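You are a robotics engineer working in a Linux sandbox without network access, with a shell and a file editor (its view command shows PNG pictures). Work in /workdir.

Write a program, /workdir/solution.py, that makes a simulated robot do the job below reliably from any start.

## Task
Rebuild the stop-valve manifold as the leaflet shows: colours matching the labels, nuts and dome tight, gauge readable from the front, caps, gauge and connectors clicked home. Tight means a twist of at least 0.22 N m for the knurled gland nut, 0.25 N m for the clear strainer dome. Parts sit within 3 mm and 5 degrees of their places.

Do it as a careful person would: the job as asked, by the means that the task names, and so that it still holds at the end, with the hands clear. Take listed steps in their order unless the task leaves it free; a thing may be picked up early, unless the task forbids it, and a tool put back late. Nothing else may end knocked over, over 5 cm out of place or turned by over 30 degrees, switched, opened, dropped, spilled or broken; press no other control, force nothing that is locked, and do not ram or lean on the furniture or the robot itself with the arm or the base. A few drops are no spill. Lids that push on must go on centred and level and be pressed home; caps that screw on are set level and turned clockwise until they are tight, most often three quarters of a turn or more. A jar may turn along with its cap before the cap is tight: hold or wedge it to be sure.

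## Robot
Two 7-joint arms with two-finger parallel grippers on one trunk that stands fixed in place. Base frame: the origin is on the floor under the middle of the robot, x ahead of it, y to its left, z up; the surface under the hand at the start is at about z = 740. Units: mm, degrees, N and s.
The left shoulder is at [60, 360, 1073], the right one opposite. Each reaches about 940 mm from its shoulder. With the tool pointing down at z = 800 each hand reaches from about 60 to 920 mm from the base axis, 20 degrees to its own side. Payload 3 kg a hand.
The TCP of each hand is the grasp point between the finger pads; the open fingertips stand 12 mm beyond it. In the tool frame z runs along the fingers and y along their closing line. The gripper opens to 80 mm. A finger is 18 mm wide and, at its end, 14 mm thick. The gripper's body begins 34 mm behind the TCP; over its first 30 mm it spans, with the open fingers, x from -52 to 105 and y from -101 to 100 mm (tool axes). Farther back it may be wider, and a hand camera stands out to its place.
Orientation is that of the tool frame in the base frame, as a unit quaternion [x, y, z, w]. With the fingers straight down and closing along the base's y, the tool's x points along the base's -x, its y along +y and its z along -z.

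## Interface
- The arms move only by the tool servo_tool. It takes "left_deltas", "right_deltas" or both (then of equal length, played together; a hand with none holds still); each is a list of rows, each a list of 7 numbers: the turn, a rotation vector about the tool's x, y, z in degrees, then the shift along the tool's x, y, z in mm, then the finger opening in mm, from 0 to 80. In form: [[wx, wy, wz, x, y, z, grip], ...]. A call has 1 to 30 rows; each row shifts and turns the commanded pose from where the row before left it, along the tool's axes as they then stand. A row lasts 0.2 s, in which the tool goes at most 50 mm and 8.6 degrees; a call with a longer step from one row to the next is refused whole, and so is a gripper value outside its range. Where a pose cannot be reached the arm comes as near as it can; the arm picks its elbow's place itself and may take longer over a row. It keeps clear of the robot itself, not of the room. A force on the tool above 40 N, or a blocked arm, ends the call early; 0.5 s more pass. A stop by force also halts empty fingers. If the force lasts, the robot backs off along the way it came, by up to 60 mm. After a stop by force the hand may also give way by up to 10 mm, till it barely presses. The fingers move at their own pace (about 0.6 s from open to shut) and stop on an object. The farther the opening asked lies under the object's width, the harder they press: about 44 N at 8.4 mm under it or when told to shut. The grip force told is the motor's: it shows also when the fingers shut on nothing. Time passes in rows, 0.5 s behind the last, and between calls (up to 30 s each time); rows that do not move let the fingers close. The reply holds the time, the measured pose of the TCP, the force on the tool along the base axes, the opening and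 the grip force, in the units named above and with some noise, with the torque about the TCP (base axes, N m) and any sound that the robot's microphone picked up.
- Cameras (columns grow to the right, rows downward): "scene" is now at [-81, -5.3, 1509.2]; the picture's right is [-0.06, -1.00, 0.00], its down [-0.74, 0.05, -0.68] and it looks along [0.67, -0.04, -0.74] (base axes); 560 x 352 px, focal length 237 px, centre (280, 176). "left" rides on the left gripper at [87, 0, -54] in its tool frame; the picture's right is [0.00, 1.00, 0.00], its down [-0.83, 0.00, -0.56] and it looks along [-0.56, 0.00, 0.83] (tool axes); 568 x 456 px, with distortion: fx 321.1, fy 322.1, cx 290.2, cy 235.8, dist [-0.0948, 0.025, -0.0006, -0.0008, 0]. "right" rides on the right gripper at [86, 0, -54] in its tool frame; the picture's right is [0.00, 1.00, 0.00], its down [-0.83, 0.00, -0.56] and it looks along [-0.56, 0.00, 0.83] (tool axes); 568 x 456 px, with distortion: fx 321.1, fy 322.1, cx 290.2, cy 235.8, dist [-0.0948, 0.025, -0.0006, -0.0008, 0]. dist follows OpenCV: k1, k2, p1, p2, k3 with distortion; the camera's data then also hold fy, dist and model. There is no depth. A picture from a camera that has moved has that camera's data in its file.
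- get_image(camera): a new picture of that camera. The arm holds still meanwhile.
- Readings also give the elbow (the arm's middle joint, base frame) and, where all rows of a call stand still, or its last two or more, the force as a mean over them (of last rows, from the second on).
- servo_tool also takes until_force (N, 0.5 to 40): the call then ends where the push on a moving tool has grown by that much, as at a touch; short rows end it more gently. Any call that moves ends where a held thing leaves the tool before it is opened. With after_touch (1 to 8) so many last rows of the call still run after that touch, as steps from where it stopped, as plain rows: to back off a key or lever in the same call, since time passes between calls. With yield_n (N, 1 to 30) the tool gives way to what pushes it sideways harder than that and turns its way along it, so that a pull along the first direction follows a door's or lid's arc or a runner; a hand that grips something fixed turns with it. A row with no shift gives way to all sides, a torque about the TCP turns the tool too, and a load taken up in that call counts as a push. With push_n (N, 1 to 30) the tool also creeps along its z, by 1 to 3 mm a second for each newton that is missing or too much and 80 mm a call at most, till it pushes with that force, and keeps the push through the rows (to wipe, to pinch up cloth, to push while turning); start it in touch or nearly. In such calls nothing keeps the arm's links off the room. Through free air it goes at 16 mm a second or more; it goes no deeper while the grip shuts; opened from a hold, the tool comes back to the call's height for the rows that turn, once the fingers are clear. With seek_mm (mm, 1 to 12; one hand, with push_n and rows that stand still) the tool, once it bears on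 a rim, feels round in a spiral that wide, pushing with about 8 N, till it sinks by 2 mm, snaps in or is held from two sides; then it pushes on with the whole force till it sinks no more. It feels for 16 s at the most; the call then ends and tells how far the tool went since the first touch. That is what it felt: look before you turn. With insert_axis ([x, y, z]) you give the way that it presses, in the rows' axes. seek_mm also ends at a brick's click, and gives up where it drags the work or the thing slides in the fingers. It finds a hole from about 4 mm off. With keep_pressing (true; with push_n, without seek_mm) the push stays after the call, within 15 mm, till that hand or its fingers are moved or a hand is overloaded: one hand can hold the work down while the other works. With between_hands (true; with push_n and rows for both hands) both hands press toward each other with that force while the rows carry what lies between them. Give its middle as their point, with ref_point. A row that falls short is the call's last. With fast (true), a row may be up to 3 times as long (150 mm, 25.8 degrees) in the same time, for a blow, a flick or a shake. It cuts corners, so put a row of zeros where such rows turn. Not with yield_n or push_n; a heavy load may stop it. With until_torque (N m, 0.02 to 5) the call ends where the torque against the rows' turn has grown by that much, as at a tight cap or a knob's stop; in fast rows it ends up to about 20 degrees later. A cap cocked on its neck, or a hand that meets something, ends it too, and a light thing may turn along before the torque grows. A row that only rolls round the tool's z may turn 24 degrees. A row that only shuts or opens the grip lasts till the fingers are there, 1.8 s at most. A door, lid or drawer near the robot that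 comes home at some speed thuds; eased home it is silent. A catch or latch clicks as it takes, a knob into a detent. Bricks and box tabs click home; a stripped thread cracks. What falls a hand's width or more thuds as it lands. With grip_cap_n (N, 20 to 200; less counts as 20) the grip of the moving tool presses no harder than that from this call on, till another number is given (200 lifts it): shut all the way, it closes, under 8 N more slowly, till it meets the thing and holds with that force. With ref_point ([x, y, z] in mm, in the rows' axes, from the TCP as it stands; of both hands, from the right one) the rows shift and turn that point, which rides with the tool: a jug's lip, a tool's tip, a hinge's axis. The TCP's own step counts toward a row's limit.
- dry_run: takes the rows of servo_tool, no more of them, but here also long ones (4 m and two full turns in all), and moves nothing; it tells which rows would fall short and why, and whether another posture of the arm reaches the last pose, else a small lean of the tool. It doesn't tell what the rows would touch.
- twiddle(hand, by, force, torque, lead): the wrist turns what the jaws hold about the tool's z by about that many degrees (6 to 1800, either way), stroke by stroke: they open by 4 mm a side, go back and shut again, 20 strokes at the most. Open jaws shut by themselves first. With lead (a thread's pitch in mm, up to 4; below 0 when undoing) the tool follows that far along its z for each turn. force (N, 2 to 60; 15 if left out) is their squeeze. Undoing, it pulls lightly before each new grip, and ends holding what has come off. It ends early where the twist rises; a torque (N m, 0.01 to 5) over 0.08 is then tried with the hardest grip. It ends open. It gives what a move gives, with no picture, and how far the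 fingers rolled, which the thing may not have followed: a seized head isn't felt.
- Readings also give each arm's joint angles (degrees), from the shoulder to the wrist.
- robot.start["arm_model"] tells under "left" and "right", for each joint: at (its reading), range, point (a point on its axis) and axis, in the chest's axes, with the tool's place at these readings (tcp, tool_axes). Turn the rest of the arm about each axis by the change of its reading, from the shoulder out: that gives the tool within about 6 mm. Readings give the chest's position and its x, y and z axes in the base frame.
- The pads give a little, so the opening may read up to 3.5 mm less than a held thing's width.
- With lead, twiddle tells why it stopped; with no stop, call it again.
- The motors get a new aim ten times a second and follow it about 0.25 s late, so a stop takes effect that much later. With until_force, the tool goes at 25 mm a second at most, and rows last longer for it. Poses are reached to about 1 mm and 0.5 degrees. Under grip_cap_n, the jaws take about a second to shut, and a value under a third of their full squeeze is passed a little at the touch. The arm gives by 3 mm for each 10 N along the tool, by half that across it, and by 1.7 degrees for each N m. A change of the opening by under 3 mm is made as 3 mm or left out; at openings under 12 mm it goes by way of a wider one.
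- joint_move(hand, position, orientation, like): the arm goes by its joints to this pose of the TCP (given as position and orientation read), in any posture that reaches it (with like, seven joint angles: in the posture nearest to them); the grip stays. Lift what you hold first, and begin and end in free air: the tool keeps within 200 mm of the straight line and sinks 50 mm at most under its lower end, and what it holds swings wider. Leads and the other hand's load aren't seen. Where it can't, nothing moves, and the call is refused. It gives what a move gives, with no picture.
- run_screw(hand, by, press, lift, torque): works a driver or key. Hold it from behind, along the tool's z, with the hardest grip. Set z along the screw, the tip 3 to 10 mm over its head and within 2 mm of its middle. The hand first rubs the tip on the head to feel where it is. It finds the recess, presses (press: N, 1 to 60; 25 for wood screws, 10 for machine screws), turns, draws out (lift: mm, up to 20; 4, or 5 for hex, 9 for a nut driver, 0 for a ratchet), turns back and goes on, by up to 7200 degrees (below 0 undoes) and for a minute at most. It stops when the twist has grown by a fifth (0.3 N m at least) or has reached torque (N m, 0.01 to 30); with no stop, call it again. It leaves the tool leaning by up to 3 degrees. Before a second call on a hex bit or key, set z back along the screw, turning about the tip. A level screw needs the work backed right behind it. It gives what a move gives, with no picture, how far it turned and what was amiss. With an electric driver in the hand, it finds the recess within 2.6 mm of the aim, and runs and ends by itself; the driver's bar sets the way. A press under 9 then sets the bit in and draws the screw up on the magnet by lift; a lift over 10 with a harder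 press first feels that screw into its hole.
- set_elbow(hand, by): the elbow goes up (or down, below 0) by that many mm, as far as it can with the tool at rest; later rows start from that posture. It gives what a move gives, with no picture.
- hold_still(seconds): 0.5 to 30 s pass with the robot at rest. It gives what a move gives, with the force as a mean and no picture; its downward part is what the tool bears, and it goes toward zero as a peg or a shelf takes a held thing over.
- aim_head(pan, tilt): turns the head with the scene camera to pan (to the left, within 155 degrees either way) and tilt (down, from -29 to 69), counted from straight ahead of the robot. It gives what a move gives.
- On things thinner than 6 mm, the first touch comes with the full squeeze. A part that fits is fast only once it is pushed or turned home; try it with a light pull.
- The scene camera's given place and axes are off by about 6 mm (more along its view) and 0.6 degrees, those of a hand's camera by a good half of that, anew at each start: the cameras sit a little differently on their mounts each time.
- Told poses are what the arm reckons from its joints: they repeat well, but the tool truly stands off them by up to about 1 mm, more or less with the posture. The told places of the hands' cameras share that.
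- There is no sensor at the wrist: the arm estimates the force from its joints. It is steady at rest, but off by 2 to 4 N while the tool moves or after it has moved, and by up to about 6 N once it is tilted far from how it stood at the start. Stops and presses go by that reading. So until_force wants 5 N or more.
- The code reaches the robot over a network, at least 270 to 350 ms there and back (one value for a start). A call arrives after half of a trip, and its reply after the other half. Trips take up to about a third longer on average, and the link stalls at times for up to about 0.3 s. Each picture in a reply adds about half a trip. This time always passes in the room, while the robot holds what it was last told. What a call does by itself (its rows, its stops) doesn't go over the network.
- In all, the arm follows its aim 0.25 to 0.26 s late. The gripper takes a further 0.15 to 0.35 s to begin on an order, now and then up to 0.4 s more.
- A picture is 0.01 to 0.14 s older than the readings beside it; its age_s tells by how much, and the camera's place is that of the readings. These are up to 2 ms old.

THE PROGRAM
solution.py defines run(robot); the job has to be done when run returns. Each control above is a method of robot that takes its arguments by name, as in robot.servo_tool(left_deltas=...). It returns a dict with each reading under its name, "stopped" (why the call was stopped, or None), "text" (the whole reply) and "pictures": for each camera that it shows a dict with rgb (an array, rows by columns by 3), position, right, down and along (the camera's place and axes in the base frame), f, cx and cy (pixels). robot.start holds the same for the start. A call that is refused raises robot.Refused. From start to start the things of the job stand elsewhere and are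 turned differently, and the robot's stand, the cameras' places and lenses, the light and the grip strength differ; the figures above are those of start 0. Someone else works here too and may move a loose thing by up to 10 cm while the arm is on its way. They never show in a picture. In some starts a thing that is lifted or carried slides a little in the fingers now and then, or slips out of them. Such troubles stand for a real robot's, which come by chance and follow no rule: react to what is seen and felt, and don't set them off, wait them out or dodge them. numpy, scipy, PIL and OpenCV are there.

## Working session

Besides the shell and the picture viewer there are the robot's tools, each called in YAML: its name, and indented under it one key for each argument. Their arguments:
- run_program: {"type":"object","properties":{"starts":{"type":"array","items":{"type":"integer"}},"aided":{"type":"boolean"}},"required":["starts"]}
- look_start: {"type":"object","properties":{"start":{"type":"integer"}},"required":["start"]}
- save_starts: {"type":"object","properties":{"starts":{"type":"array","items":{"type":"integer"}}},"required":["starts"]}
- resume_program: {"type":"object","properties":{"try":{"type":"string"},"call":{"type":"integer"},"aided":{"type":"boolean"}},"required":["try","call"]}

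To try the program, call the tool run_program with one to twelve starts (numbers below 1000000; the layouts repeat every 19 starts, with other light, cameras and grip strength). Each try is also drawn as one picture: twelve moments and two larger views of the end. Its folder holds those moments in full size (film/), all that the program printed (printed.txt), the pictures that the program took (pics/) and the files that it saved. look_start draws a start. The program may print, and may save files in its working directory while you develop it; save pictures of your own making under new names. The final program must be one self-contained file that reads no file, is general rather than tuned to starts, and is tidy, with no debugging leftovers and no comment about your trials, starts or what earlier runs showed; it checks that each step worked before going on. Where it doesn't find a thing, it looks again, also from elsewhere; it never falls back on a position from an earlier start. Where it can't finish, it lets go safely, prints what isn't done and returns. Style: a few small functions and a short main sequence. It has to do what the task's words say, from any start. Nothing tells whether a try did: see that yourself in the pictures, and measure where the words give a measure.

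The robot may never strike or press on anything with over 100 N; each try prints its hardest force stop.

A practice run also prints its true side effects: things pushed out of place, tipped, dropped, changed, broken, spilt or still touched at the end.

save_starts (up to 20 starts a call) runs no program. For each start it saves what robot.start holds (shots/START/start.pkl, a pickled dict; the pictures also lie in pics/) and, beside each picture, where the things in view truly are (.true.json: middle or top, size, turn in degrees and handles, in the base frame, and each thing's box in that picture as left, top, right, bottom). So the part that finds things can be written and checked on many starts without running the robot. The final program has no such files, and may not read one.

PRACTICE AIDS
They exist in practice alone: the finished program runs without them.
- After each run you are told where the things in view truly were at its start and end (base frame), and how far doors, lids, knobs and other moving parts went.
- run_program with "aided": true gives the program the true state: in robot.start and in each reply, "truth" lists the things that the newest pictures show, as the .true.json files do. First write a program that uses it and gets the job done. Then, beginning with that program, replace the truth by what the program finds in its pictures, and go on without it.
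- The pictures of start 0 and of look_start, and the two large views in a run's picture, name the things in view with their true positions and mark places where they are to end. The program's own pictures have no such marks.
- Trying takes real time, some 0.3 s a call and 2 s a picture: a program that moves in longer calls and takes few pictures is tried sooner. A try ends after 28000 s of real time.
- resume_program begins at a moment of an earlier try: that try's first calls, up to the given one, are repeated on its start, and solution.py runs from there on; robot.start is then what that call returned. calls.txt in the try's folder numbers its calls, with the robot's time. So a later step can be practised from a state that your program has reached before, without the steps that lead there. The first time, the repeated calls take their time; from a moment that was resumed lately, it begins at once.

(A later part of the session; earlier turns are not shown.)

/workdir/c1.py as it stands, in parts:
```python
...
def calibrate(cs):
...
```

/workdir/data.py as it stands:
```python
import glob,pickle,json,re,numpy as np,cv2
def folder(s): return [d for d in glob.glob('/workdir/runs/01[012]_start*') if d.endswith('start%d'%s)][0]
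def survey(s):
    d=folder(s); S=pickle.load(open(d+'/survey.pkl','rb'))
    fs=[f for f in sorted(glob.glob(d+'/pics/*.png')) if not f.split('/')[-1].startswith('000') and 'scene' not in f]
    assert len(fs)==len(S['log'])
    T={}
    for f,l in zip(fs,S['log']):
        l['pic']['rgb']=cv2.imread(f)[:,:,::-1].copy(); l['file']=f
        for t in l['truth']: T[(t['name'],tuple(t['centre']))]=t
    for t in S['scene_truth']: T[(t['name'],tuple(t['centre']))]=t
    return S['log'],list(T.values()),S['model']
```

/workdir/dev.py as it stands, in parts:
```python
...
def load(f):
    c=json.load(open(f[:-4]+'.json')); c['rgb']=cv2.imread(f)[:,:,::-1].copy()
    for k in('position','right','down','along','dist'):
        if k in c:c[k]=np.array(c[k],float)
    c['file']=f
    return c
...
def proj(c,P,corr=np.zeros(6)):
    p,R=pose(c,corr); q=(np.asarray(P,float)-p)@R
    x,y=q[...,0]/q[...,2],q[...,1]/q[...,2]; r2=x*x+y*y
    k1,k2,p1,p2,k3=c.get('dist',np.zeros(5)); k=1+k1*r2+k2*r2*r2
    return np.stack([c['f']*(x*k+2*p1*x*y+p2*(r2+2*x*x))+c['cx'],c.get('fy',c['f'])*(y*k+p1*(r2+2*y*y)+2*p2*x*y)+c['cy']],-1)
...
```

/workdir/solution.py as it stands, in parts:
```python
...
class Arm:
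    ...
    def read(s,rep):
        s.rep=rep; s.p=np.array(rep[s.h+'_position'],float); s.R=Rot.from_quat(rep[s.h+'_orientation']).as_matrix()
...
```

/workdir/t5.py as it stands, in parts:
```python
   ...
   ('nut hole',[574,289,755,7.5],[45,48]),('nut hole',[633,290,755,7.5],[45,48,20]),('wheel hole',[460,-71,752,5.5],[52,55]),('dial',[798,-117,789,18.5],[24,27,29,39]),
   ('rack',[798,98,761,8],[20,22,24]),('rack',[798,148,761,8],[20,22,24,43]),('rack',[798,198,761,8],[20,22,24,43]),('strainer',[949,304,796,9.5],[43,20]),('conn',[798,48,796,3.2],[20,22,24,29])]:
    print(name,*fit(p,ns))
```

View /workdir/pics/m1.png

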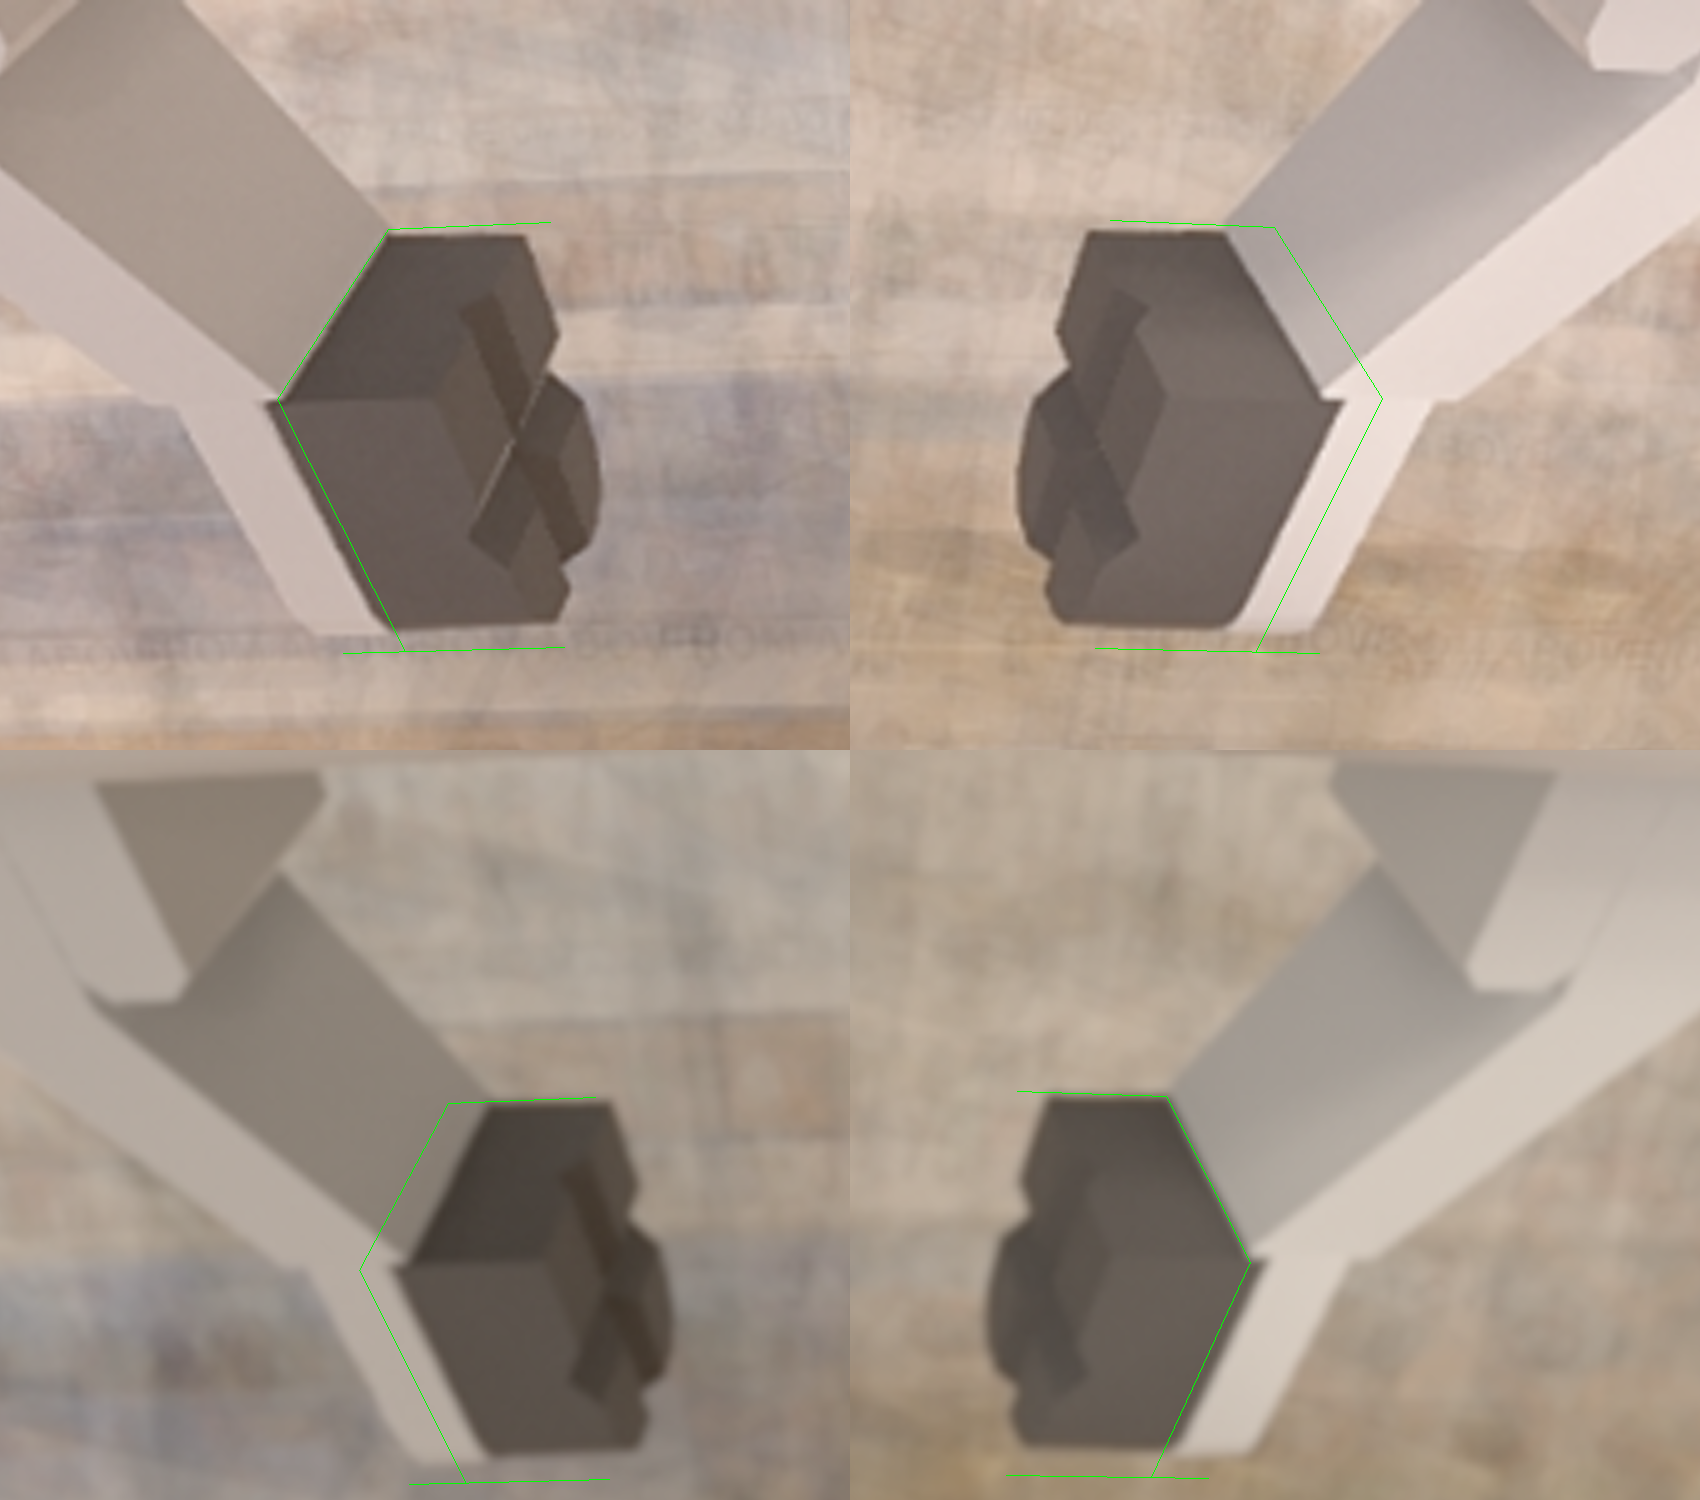

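```bash
cd /workdir && cat > c3.py <<'EOF'
from c1 import *
np.set_printoptions(suppress=True,linewidth=200)
for s in (3,7,12,15,17):
    log,T,m=survey(s)
    for h in('left','right'):
        L=[l for l in log if l['hand']==h]
        for lam in (0,1,2):
            cs=[]
            for l in L:
                c=dict(l['pic']); nom=l['pos']+l['rot']@[86.5,0,-54]; c['position']=nom+lam*(c['position']-nom); cs.append(c)
            x,n,med,z,sd=calibrate(cs); print(s,h[0],lam,x.round(2),round(med,3),round(z,2))
EOF
python3 c3.py
```

```text
3 l 0 [-2.98  0.6   0.53 -0.2  -0.06 -0.35] 0.186 739.88
3 l 1 [-2.89  0.71  0.4  -0.23 -0.06 -0.32] 0.177 739.38
3 l 2 [-2.82  0.77  0.27 -0.26 -0.06 -0.29] 0.228 739.18
3 r 0 [-2.97 -1.12  3.44  0.27  0.07 -0.04] 0.164 740.31
3 r 1 [-3.27 -0.94  3.28  0.26  0.12 -0.06] 0.187 740.53
3 r 2 [-3.62 -0.77  3.09  0.24  0.17 -0.09] 0.24 740.68
7 l 0 [ 0.08 -1.23  0.33  0.26 -0.11 -0.09] 0.165 738.55
7 l 1 [ 0.2  -0.66 -0.48  0.25 -0.14 -0.06] 0.16 739.02
7 l 2 [ 0.25 -0.39 -1.05  0.23 -0.16 -0.04] 0.193 739.28
7 r 0 [-1.56  0.41 -0.22  0.16 -0.29  0.13] 0.15 740.32
7 r 1 [-1.91  0.83 -0.49  0.13 -0.27  0.12] 0.142 740.53
7 r 2 [-2.27  1.24 -0.81  0.11 -0.25  0.12] 0.195 740.82
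12 l 0 [-1.37  2.52 -6.92 -0.08  0.19  0.2 ] 0.169 739.56
12 l 1 [-1.22  3.   -7.72 -0.1   0.19  0.22] 0.168 740.18
12 l 2 [-1.02  3.44 -8.48 -0.12  0.19  0.23] 0.22 740.65
12 r 0 [-0.85 -5.15 -6.7  -0.11  0.2  -0.15] 0.216 739.17
12 r 1 [-0.95 -4.08 -7.35 -0.09  0.26 -0.17] 0.199 739.63
12 r 2 [-1.06 -2.94 -7.94 -0.07  0.31 -0.2 ] 0.218 740.47
15 l 0 [-2.27  0.17  3.64 -0.25  0.21 -0.14] 0.156 739.81
15 l 1 [-2.08  0.58  3.36 -0.22  0.18 -0.13] 0.147 739.61
15 l 2 [-1.84  0.99  3.09 -0.18  0.16 -0.12] 0.194 739.35
15 r 0 [ 1.39  4.11  0.03  0.34  0.17 -0.38] 0.158 740.13
15 r 1 [ 1.32  4.07 -0.07  0.31  0.17 -0.38] 0.163 740.3
15 r 2 [ 1.34  4.04 -0.2   0.29  0.16 -0.39] 0.208 740.44
17 l 0 [ 1.39 -0.2   0.2   0.27  0.12  0.07] 0.168 739.02
17 l 1 [ 1.66  0.62 -0.36  0.27  0.1   0.07] 0.162 739.19
17 l 2 [ 1.96  1.44 -0.97  0.29  0.07  0.06] 0.206 739.49
17 r 0 [ 1.3  -3.82  0.08  0.3   0.22 -0.34] 0.187 739.44
17 r 1 [ 1.46 -2.94 -0.79  0.29  0.22 -0.37] 0.176 740.5
17 r 2 [ 1.59 -2.09 -1.69  0.29  0.22 -0.39] 0.215 741.03
```

```bash
cd /workdir && cat > c4.py <<'EOF'
from c1 import *
from scipy.ndimage import map_coordinates
import os
np.set_printoptions(suppress=True,linewidth=200)
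MR=Rot.from_euler('xyz',[-34.27,0,90],degrees=True).as_matrix(); MP=np.array([86.5,0,-54])
def nominal(l):
    c=dict(l['pic']); c['position']=l['pos']+l['rot']@MP; R=l['rot']@MR
    c['right'],c['down'],c['along']=R.T; return c
if not os.path.exists('means.pkl'):
    out={}
    for s in range(19):
        log,T,m=survey(s)
        for h in('left','right'):
            L=[l for l in log if l['hand']==h]
            x=calibrate([nominal(l) for l in L])[0]
            c=nominal(dict(L[0],pos=np.zeros(3),rot=np.eye(3))); del c['rgb']
            out[s,h]=(x,c,np.mean([l['pic']['rgb'] for l in L],0).mean(2).astype('f4'))
    pickle.dump(out,open('means.pkl','wb'))
D=pickle.load(open('means.pkl','rb'))
def lines(g):
    y1,y2,z3,z4,t1,t2=g
    P=[];T=[]
    for s in(1,-1):
        for a,b in (((9,y1,-3.5),(9,y1+t1,8)),((6,y2,-5.5),(-7,y2+t2,-5.5)),((-9,48,z3),(-9,43,z3)),((9,43,z4),(9,48,z4)))[::1]:
            a=np.array(a)*[1,s,1];b=np.array(b)*[1,s,1]
            P.append(np.linspace(a,b,8));T.append(np.tile((b-a)/np.linalg.norm(b-a),(8,1)))
    return np.vstack(P),np.vstack(T)
g=np.array([49.3,48.5,-5.2,10,0,0]); X={k:v[0].copy() for k,v in D.items()}
for outer in range(4):
    obs={}
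    P,T=lines(g)
    for k,(x0,c,im) in D.items():
        x=X[k]; im=cv2.GaussianBlur(np.sqrt(im),(0,0),.7)
        for w in ((12,4,3) if outer==0 else (3,)):
            uv=proj(c,P,x); t=proj(c,P+T,x)-uv; t/=np.linalg.norm(t,axis=1)[:,None]; n=t[:,::-1]*[1,-1]
            cen=proj(c,np.c_[0*P[:,0],45*np.sign(P[:,1]),0*P[:,0]],x); n*=np.sign(np.sum((uv-cen)*n,1))[:,None]
            o=np.arange(-w,w+.01,.25); q=uv[:,None]+n[:,None]*o[None,:,None]
            v=map_coordinates(im,[q[...,1],q[...,0]],order=3); gr=np.gradient(v,axis=1)
            wt=np.maximum(gr-.6*gr.max(1,keepdims=True),1e-9); off=(wt*o).sum(1)/wt.sum(1); tgt=uv+n*off[:,None]
            r=least_squares(lambda y:np.sum((proj(c,P,np.r_[y,x[3:]])-tgt)*n,1),x[:3],loss='soft_l1',f_scale=.5); x[:3]=r.x
        obs[k]=(tgt,n)
    ks=list(D)
    def res(v):
        P,_=lines(v[:6]); t=v[6:].reshape(-1,3)
        return np.concatenate([np.sum((proj(D[k][1],P,np.r_[t[i],X[k][3:]])-obs[k][0])*obs[k][1],1) for i,k in enumerate(ks)]+[100*np.mean([t[i]-D[k][0][:3] for i,k in enumerate(ks)],0)[1:]])
    r=least_squares(res,np.r_[g,np.concatenate([X[k][:3] for k in ks])],loss='soft_l1',f_scale=.5); g=r.x[:6]
    for i,k in enumerate(ks): X[k][:3]=r.x[6+3*i:9+3*i]
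    d=np.array([MR@(X[k]-D[k][0])[:3] for k in ks])
    print(g.round(2),np.std(r.fun).round(3),d.mean(0).round(2),d.std(0).round(2))
print(d.T.round(1)); print(np.array([MR@X[k][:3]+MP for k in ks]).mean(0))
pickle.dump(X,open('mounts.pkl','wb'))
EOF
python3 c4.py
```

```text
[49.3  48.55 -5.43  9.26 -0.06 -0.01] 0.245 [ 0.   -0.24  0.  ] [0.3  0.41 0.57]
[49.3  48.55 -5.44  9.27 -0.07 -0.01] 0.243 [ 0.   -0.24  0.  ] [0.3  0.41 0.57]
[49.3  48.55 -5.44  9.27 -0.07 -0.01] 0.243 [ 0.   -0.24  0.  ] [0.3  0.41 0.57]
[49.3  48.55 -5.44  9.27 -0.07 -0.01] 0.243 [ 0.   -0.24  0.  ] [0.3  0.41 0.57]
[[-0.3  0.1  0.4  0.5 -0.5  0.   0.  -0.3 -0.  -0.7  0.2 -0.1  0.3  0.2 -0.1 -0.3 -0.2  0.2 -0.1  0.2 -0.1 -0.1 -0.1  0.   0.  -0.1  0.2 -0.2  0.  -0.1 -0.5  0.5  0.2  0.3 -0.1  0.9 -0.2 -0.2]
 [-0.2 -0.2  0.7 -0.6 -0.1 -0.1 -0.5 -0.  -0.4 -0.8  0.3 -0.  -0.2 -0.2 -0.6 -0.6  0.1 -0.4  0.5  0.5 -0.5  0.1 -0.2 -1.6 -0.6  0.3 -0.  -0.1 -0.6 -0.2 -0.3 -0.8 -0.4 -0.1  0.  -0.5 -0.2 -0.2]
 [-0.1 -0.1 -0.3  0.1 -0.5 -0.1 -0.1  0.2  0.6  0.6  0.1 -0.5  0.1 -0.2 -0.4  0.9  0.2  0.3  0.2 -0.1  0.8  0.5 -0.1 -0.2 -0.5 -0.8 -0.6  1.8  0.4 -1.3  0.  -0.1 -0.7  0.6 -0.  -0.6 -0.8  0.7]]
[ 86.87076122  -0.1068416  -53.59449655]
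```

```bash
mkdir -p /workdir/src && cd /workdir && cat > src/a_head.py <<'EOF'
"""Rebuilds the stop-valve manifold: finds the parts with the hand cameras and fits them in the leaflet's order."""
import itertools
from dataclasses import dataclass, field, replace

import cv2
import numpy as np
from numpy.linalg import norm
from scipy import ndimage
from scipy.optimize import least_squares
from scipy.spatial.transform import Rotation

TABLE = 740.0
UP = np.array([0.0, 0.0, 1.0])
DOWN = np.diag([-1.0, 1.0, -1.0])
MOUNT_PLACE = np.array([86.8, 0.0, -53.6])
MOUNT_TURN = Rotation.from_euler("xyz", [-34.27, 0, 90], degrees=True).as_matrix()
AREA = (260, 1100, -600, 600)


def unit(v):
    return v / (norm(v, axis=-1, keepdims=True) + 1e-12)


def turn(vector):
    """The matrix of a rotation vector in degrees."""
    return Rotation.from_rotvec(vector, degrees=True).as_matrix()


def attitude(yaw, tilt=0.0):
    """The tool pointing down, tilted toward its far side (the camera sinks), then turned about the vertical."""
    return turn([0, 0, yaw]) @ turn([0, -tilt, 0]) @ DOWN


def sample(image, pixels):
    """Bilinear samples of an image at an array of pixel positions."""
    flat = pixels.reshape(-1, 2).astype(np.float32)
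    flat = np.resize(flat, (-(-len(flat) // 512), 512, 2))
    values = cv2.remap(image, flat, None, cv2.INTER_LINEAR, borderMode=cv2.BORDER_REPLICATE)
    return values.reshape(-1, *image.shape[2:])[:pixels.size // 2].reshape(pixels.shape[:-1] + image.shape[2:])

EOF
cat > src/b_view.py <<'EOF'

# ---------------------------------------------------------------- cameras

class View:
    """A hand camera's picture with the tool's pose; the mount (shift, turn) corrects the camera's seat."""

    def __init__(self, picture, tool_pos, tool_rot, gap, mount):
        self.rgb, self.tool_pos, self.tool_rot, self.gap = picture["rgb"], tool_pos, tool_rot, gap
        self.focal = np.array([picture["f"], picture["fy"]])
        self.centre = np.array([picture["cx"], picture["cy"]])
        self.dist = np.asarray(picture["dist"], float)
        self.seat(mount)

    def seat(self, mount):
        self.pos = self.tool_pos + self.tool_rot @ (MOUNT_PLACE + mount[:3])
        self.rot = self.tool_rot @ MOUNT_TURN @ turn(mount[3:])

    def project(self, points):
        local = (points - self.pos) @ self.rot
        flat = np.clip(local[..., :2] / np.maximum(local[..., 2:], 1.0), -3, 3)
        square = np.sum(flat * flat, -1, keepdims=True)
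        k1, k2, p1, p2, _ = self.dist
        gain = 1 + k1 * square + k2 * square ** 2 + 2 * (flat @ [p2, p1])[..., None]
        return (flat * gain + square * [p2, p1]) * self.focal + self.centre

    def bearings(self, pixels):
        """Unit rays through pixels, in the camera's axes."""
        flat = cv2.undistortPoints(((pixels - self.centre) / self.focal)[:, None], np.eye(3), self.dist)[:, 0]
        return unit(np.c_[flat, np.ones(len(flat))])

    def clear_mask(self):
        """Where the picture shows the room and not the fingers."""
        mask = np.zeros(self.rgb.shape[:2], np.float32)
        mask[3:-3, 3:-3] = 1
        sections = [(11, 0, 14), (-6, 0, 15), (-6, 8, 15), (-23, 15, 27), (-24, 13, 28), (-36, 13, 28)]
        for side, pair in itertools.product((1, -1), zip(sections, sections[1:])):
            corners = [(x, side * (self.gap / 2 + y), z) for z, *span in pair for y in span for x in (-10, 10)]
            outline = self.project(self.tool_pos + np.array(corners) @ self.tool_rot.T)
            cv2.fillConvexPoly(mask, cv2.convexHull(outline.astype(np.int32)), 0)
        return cv2.erode(mask, np.ones((5, 5)))


def match_views(views):
    """Feature matches between all pairs of views, as (view indices, view indices, rays, rays)."""
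    sift = cv2.SIFT_create(1200, contrastThreshold=0.015, enable_precise_upscale=True)
    found = [sift.detectAndCompute(cv2.cvtColor(v.rgb, cv2.COLOR_RGB2GRAY), v.clear_mask().astype(np.uint8))
             for v in views]
    rays = [v.bearings(np.array([p.pt for p in points])) for v, (points, _) in zip(views, found)]
    matches = []
    for i, j in itertools.combinations(range(len(views)), 2):
        good = [a for a, b in cv2.BFMatcher().knnMatch(found[i][1], found[j][1], k=2) if a.distance < 0.7 * b.distance]
        matches += [(i, j, rays[i][m.queryIdx], rays[j][m.trainIdx]) for m in good[:80] if len(good) > 12]
    return [np.array(column) for column in zip(*matches)]


def pad_shift(views, mount):
    """The camera's shift on its mount, from the edges of the open finger pads in the mean picture."""
    view = views[0]
    grey = cv2.GaussianBlur(np.sqrt(np.mean([v.rgb for v in views], (0, 3)), dtype=np.float32), (0, 0), 0.7)
    lines = [((9, 49.3, -3.5), (9, 49.3, 8), (0, 1, 0)), ((6, 48.55, -5.5), (-7, 48.55, -5.5), (0, 1, 0)),
             ((-9, 48, -5.44), (-9, 43, -5.44), (0, 0, -1)), ((9, 43, 9.27), (9, 48, 9.27), (0, 0, 1))]
    lines = np.concatenate([lines, np.multiply(lines, [1, -1, 1])]) @ view.tool_rot.T
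    ends = view.tool_pos + lines[:, :2]

    def pixels(shift):
        view.seat(np.r_[shift, mount[3:]])
        return view.project(np.linspace(ends[:, 0], ends[:, 1], 8))

    shift = np.zeros(3)
    for reach in (32, 14, 6, 3):
        spots = pixels(shift)
        normal = unit(spots[-1] - spots[0])[:, ::-1] * [1, -1]
        normal *= np.sign(np.sum(normal * (view.project(ends[:, 0] + lines[:, 2]) - spots[0]), 1, keepdims=True))
        steps = np.arange(-reach, reach + 0.1, 0.25)
        profile = sample(grey, spots[:, :, None] + normal[:, None] * steps[:, None]).mean(0)
        rise = np.gradient(profile, axis=1)
        weight = np.maximum(rise - 0.6 * rise.max(1, keepdims=True), 1e-9)
        goal = spots + normal * (weight @ steps / weight.sum(1))[:, None]
        shift = least_squares(lambda s: np.sum((pixels(s) - goal) * normal, -1).ravel(), shift, loss="soft_l1").x
    return shift


def calibrate(views):
    """The mount of the camera that took the views: its turn from their parallax, its shift from the fingers."""
    first, second, rays, other_rays = match_views(views)

    def misses(mount):
        for view in views:
            view.seat(mount)
        pos, rot = np.array([v.pos for v in views]), np.array([v.rot for v in views])
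        a, b = np.einsum("nij,nj->ni", rot[first], rays), np.einsum("nij,nj->ni", rot[second], other_rays)
        base = unit(pos[second] - pos[first])
        spread = np.hypot(norm(np.cross(base, a), axis=1), norm(np.cross(base, b), axis=1))
        return views[0].focal[0] * np.sum(np.cross(a, b) * base, 1) / spread

    mount = np.zeros(6)
    for scale in (2.0, 0.3):
        mount[:3] = pad_shift(views, mount)
        mount[3:] = least_squares(lambda t: misses(np.r_[mount[:3], t]), mount[3:], loss="cauchy", f_scale=scale).x
    mount[:3] = pad_shift(views, mount)
    for view in views:
        view.seat(mount)
    return mount

EOF
cat > build.py <<'EOF'
import glob,sys
src=''.join(open(f).read() for f in sorted(glob.glob('/workdir/src/*.py')))
open('/workdir/sol.py','w').write(src.rstrip('\n')+'\n')
EOF
python3 build.py && cat > c5.py <<'EOF'
from data import *
from sol import *
import time
np.set_printoptions(suppress=True,linewidth=200)
old=pickle.load(open('mounts.pkl','rb')); out={}
for s in range(19):
    log,T,m=survey(s)
    for h in('left','right'):
        V=[View(l['pic'],l['pos'],l['rot'],l['gap'],np.zeros(6)) for l in log if l['hand']==h]
        t=time.time(); x=calibrate(V[:12]); out[s,h]=x
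        o=old[s,h]; o=np.r_[MOUNT_TURN@o[:3]+[86.5,0,-54]-MOUNT_PLACE,o[3:]]
        print(s,h[0],x.round(2),(x-o).round(2),round(time.time()-t,1))
pickle.dump(out,open('mounts2.pkl','wb'))
EOF
python3 c5.py
```

```text
0 l [ 1.1   0.75 -2.98 -0.27 -0.11 -0.19] [-0.01  0.1  -0.07  0.04 -0.05 -0.  ] 2.0
0 r [ 4.87  1.24 -1.47  0.33 -0.13  0.04] [ 0.06 -0.05  0.06 -0.05  0.02 -0.  ] 1.8
1 l [-3.37  1.58  4.49  0.32  0.22  0.06] [-0.04 -0.13 -0.14  0.08  0.09  0.06] 1.9
1 r [-4.22  0.85  2.01 -0.2   0.23 -0.01] [ 0.04  0.05 -0.02  0.   -0.02  0.  ] 1.9
2 l [-0.69  0.04  4.49 -0.14  0.06 -0.4 ] [ 0.09 -0.03  0.1  -0.07  0.01 -0.02] 1.9
2 r [ 1.43 -1.69 -2.64 -0.46  0.26 -0.04] [ 0.07  0.04  0.02 -0.03 -0.02  0.  ] 2.0
3 l [-0.71 -3.66 -0.62 -0.11 -0.05 -0.43] [-0.    0.15 -0.06  0.03 -0.09 -0.05] 1.9
3 r [-1.44 -2.86  3.41  0.28  0.11 -0.13] [ 0.02 -0.02 -0.02  0.01  0.01 -0.  ] 1.8
4 l [-2.14 -0.72  3.19 -0.2   0.05 -0.38] [ 0.03  0.03 -0.   -0.   -0.01  0.  ] 2.0
4 r [-3.27  0.29  7.99 -0.27  0.02  0.2 ] [ 0.01  0.   -0.02  0.01 -0.01 -0.02] 1.8
5 l [-0.53  3.33  2.6  -0.05  0.05  0.07] [ 0.01 -0.04 -0.03  0.01  0.03  0.02] 1.9
5 r [-1.69  2.58  1.26  0.04  0.62  0.21] [ 0.01  0.03 -0.06  0.03 -0.03 -0.04] 1.9
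6 l [ 1.98  0.98 -2.08 -0.04 -0.07 -0.41] [ 0.07  0.06  0.06 -0.05 -0.03 -0.01] 2.0
6 r [ 1.56  2.99 -4.31  0.21 -0.24 -0.1 ] [ 0.05 -0.04  0.   -0.01  0.01 -0.02] 1.9
7 l [ 0.82  0.46 -0.21  0.25 -0.29 -0.07] [ 0.03  0.14 -0.01 -0.   -0.07 -0.  ] 1.9
7 r [-0.16 -1.95 -0.69  0.13 -0.39  0.17] [ 0.    0.17 -0.04  0.02 -0.08 -0.  ] 1.9
8 l [ 1.64  0.17 -0.46 -0.21 -0.02  0.17] [ 0.03  0.07 -0.   -0.   -0.03 -0.01] 1.9
8 r [-1.86  1.85  1.32 -0.02  0.18 -0.05] [ 0.02  0.02 -0.04  0.02 -0.01  0.01] 1.8
9 l [-1.95  2.08  7.49  0.01  0.06  0.01] [-0.02 -0.08 -0.12  0.07  0.06  0.05] 1.8
9 r [ 0.67  1.12 -2.16 -0.31 -0.1   0.33] [-0.03  0.04 -0.13  0.07 -0.02 -0.02] 2.0
10 l [-0.19  0.8  -2.96 -0.07  0.21  0.  ] [-0.01 -0.04 -0.07  0.03  0.03  0.03] 1.9
10 r [-2.23  0.25  5.62 -0.12 -0.03  0.17] [ 0.01 -0.   -0.05  0.02 -0.01 -0.02] 1.9
11 l [-2.91 -0.38 -0.86  0.33 -0.24  0.41] [ 0.06  0.02  0.01 -0.02 -0.01  0.01] 1.9
11 r [ 3.39 -2.93 -4.52 -0.16 -0.77  0.12] [-0.02  0.19 -0.13  0.07 -0.1  -0.04] 1.9
12 l [ 1.96 -0.52 -7.87 -0.09  0.05  0.2 ] [ 0.05  0.1   0.05 -0.04 -0.04  0.  ] 1.8
12 r [ 7.22 -0.29 -5.31 -0.06  0.27 -0.23] [ 0.08 -0.17  0.06 -0.05  0.08  0.  ] 1.9
13 l [-0.19 -1.21 -2.03 -0.31 -0.19 -0.1 ] [ 0.05  0.06  0.02 -0.02 -0.04 -0.02] 1.8
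13 r [-0.02  0.79  0.39  0.09  0.34 -0.55] [ 0.05 -0.05  0.   -0.01  0.03  0.  ] 1.9
14 l [ 5.98 -4.32 -3.59  0.25  0.21  0.03] [ 0.02  0.12 -0.03  0.01 -0.06  0.  ] 1.7
14 r [-3.48 -0.84 -2.19 -0.2  -0.05  0.02] [ 0.05  0.03  0.01 -0.02 -0.02  0.01] 2.0
15 l [-2.47 -2.54  2.45 -0.22  0.25 -0.15] [ 0.03  0.02 -0.02  0.01 -0.01 -0.01] 1.9
15 r [-2.5   0.67 -2.3   0.29  0.13 -0.42] [ 0.03  0.14 -0.02  0.   -0.07  0.  ] 1.9
16 l [-0.42 -2.02 -0.51  0.31  0.32 -0.16] [ 0.04  0.03 -0.   -0.   -0.02 -0.  ] 2.0
16 r [ 0.22  2.68 -0.7   0.03 -0.03 -0.29] [-0.01 -0.01 -0.08  0.05 -0.   -0.02] 1.9
17 l [ 0.14  1.33 -0.68  0.25  0.11  0.07] [ 0.   -0.06 -0.04  0.02  0.04  0.03] 1.8
17 r [ 3.26  0.98  0.82  0.36  0.16 -0.33] [-0.02  0.2  -0.09  0.05 -0.11 -0.03] 1.7
18 l [ 4.38 -2.65 -2.86  0.01 -0.09 -0.06] [ 0.07  0.01  0.09 -0.06 -0.01  0.01] 1.9
18 r [-0.56 -2.17  5.9   0.19  0.23  0.17] [ 0.01  0.   -0.01 -0.   -0.   -0.01] 1.9
```

```bash
cd /workdir && cat >> data.py <<'EOF'
def views(s,n=12):
    from sol import View
    log,T,m=survey(s); M=pickle.load(open('/workdir/mounts2.pkl','rb'))
    return {h:[View(l['pic'],l['pos'],l['rot'],l['gap'],M[s,h]) for l in log if l['hand']==h][:n] for h in('left','right')},T
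EOF
cat > h1.py <<'EOF'
from data import *
from sol import *
import sys,time
def ground(step,z=TABLE,area=AREA):
    x,y=np.meshgrid(np.arange(area[0],area[1],step),np.arange(area[2],area[3],step),indexing='ij')
    return np.dstack([x,y,np.full(x.shape,z)])
def stereo(a,b):
    if a.pos[1]>b.pos[1]: a,b=b,a
    step=1.5
    G=ground(step,area=(a.pos[0]-10,a.pos[0]+900,a.pos[1]-700,a.pos[1]+520))
    ims=[];ms=[]
    for v in(a,b):
        uv=v.project(G); im=sample(v.rgb,uv); ms.append(sample(v.clear_mask(),uv)>.99); ims.append(im)
    sg=cv2.StereoSGBM_create(-8,112,5,P1=8*3*25,P2=48*3*25,disp12MaxDiff=1,uniquenessRatio=8,speckleWindowSize=80,speckleRange=1,mode=cv2.STEREO_SGBM_MODE_SGBM_3WAY)
    d=sg.compute(*ims)/16
    ok=ms[0]&(d>-8)
    cols=np.clip(np.arange(d.shape[1])-np.round(d).astype(int),0,d.shape[1]-1)
    ok&=np.take_along_axis(ms[1],cols,1)
    f=d[ok]*step/(d[ok]*step+b.pos[1]-a.pos[1])
    return G[ok]+f[:,None]*(a.pos-G[ok]),ims,d,ok
def hmap(V):
    maps=[]
    for h in V:
        for a,b in zip(V[h],V[h][1:]):
            if abs(a.pos[0]-b.pos[0])>10: continue
            P,ims,d,ok=stereo(a,b)
            ij=((P[:,:2]-[AREA[0],AREA[2]])/4).astype(int); sh=((AREA[1]-AREA[0])//4,(AREA[3]-AREA[2])//4)
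            k=(ij>=0).all(1)&(ij<sh).all(1)
            H=np.full(sh,0.); np.maximum.at(H,tuple(ij[k].T),P[k,2]); maps.append(H)
    M=np.sort(maps,0)[::-1]
    n=(M>0).sum(0)
    return np.take_along_axis(M,np.maximum(1,(n-1)//2)[None],0)[0],n
if __name__=='__main__':
    out=[]
    for s in map(int,sys.argv[1:]):
        V,T=views(s); t=time.time(); H,n=hmap(V); print(time.time()-t)
        im=cv2.applyColorMap(np.clip((H-730)*1.6,0,255).astype(np.uint8),cv2.COLORMAP_TURBO); im[H==0]=255
        out.append(cv2.resize(im[::-1,::-1],None,fx=3,fy=3,interpolation=0))
    cv2.imwrite('pics/m1.png',np.vstack([np.hstack(out[i:i+2]) for i in range(0,len(out),2)]))
EOF
python3 h1.py 0 8 16 18
```

```text
4.2793591022491455
4.194005489349365
4.282661437988281
4.367757797241211
```

View /workdir/pics/m1.png

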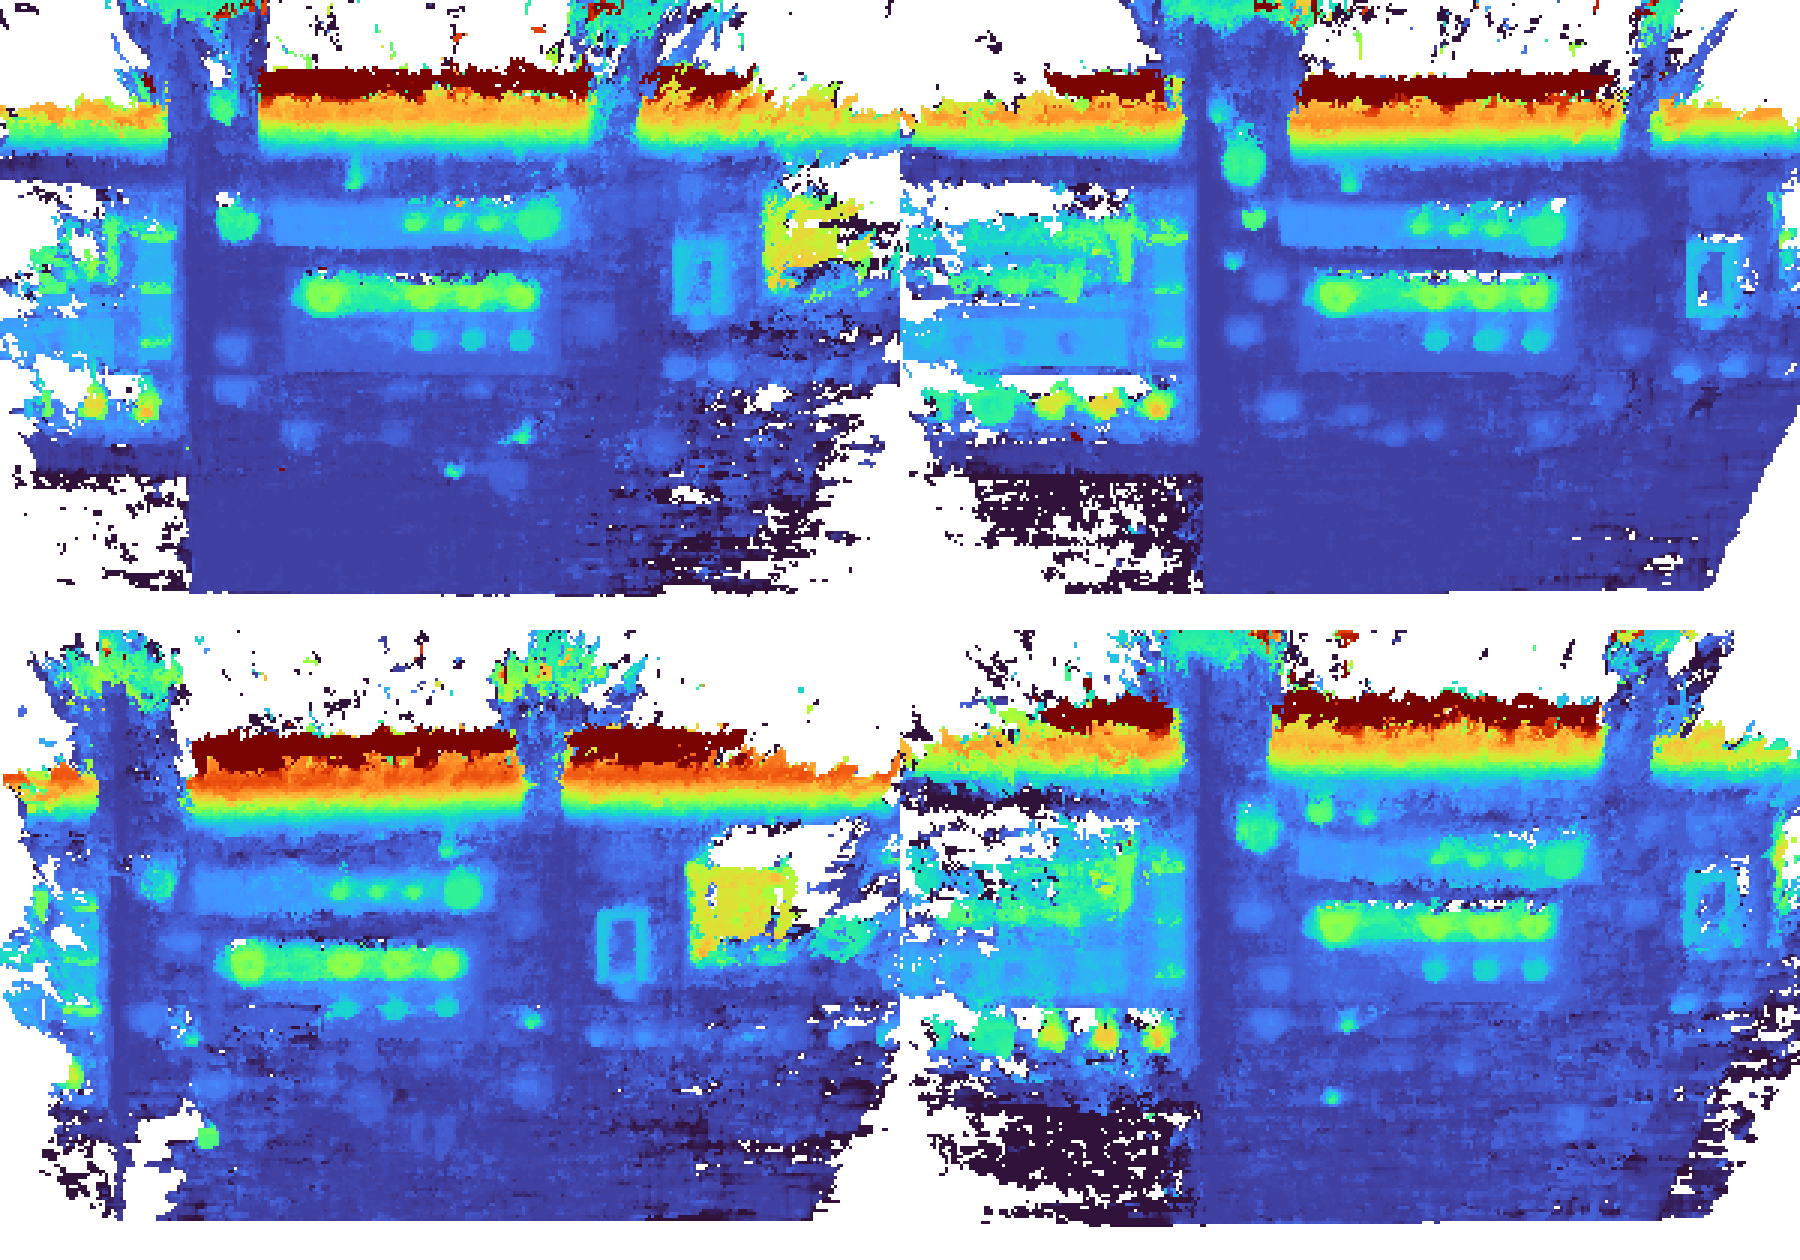

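```bash
cd /workdir && cat > gal.py <<'EOF'
from data import *
from dev import *
import sys
M=pickle.load(open('mounts2.pkl','rb'))
MR=Rot.from_euler('xyz',[-34.27,0,90],degrees=True).as_matrix()
items=[('cart',(514,-95,767),36),('cart',(468,-3,767),36),('nut',(574,289,747),27),('wheel',(665,-189,746),30),('wheel',(500,-278,746),30),('cap',(574,63,747),16),('ring',(818,-240,744),34),('strainer',(949,304,768),38),('dome',(795,285,767),42),('gauge',(798,-117,775),32),('conn',(798,-52,775),32),('conn',(798,-2,775),32)]
fs=sorted(f for r in('003','004','005','006') for f in glob.glob('runs/%s_start0/pics/*.png'%r) if 'scene' not in f)
cs=[load(f) for f in fs]; out=[]
for n,p,h in items:
    c_=[]
    for c in cs:
        uv=proj(c,p); d=(np.array(p)-c['position'])@c['along']
        if d>60 and 40<uv[0]<528 and 30<uv[1]<330: c_.append((d+(60 if 'right' in c['file'] else 0),c['file'],c,uv,d))
    c_.sort(key=lambda v:v[:2]); last=None;k=0
    for _,f,c,uv,d in c_:
        if last is not None and np.linalg.norm(c['position']-last)<25: continue
        last=c['position']; r=int(h*321/d); im=cv2.copyMakeBorder(c['rgb'][:,:,::-1],300,300,300,300,0)[int(uv[1])+300-r:int(uv[1])+300+r,int(uv[0])+300-r:int(uv[0])+300+r]
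        im=cv2.resize((255*(im[::-1,::-1]/255)**.75).astype(np.uint8),(300,300),interpolation=cv2.INTER_CUBIC); cv2.putText(im,f[5:8]+f.split('/')[-1][:5]+' %d'%d,(2,12),0,.4,(0,255,255)); out.append(im); k+=1
        if k==2: break
    while len(out)%2: out.append(out[0]*0)
cv2.imwrite('pics/m1.png',np.vstack([np.hstack(out[i:i+6]) for i in range(0,len(out),6)]))
EOF
python3 gal.py
```

```text
(no output)
```

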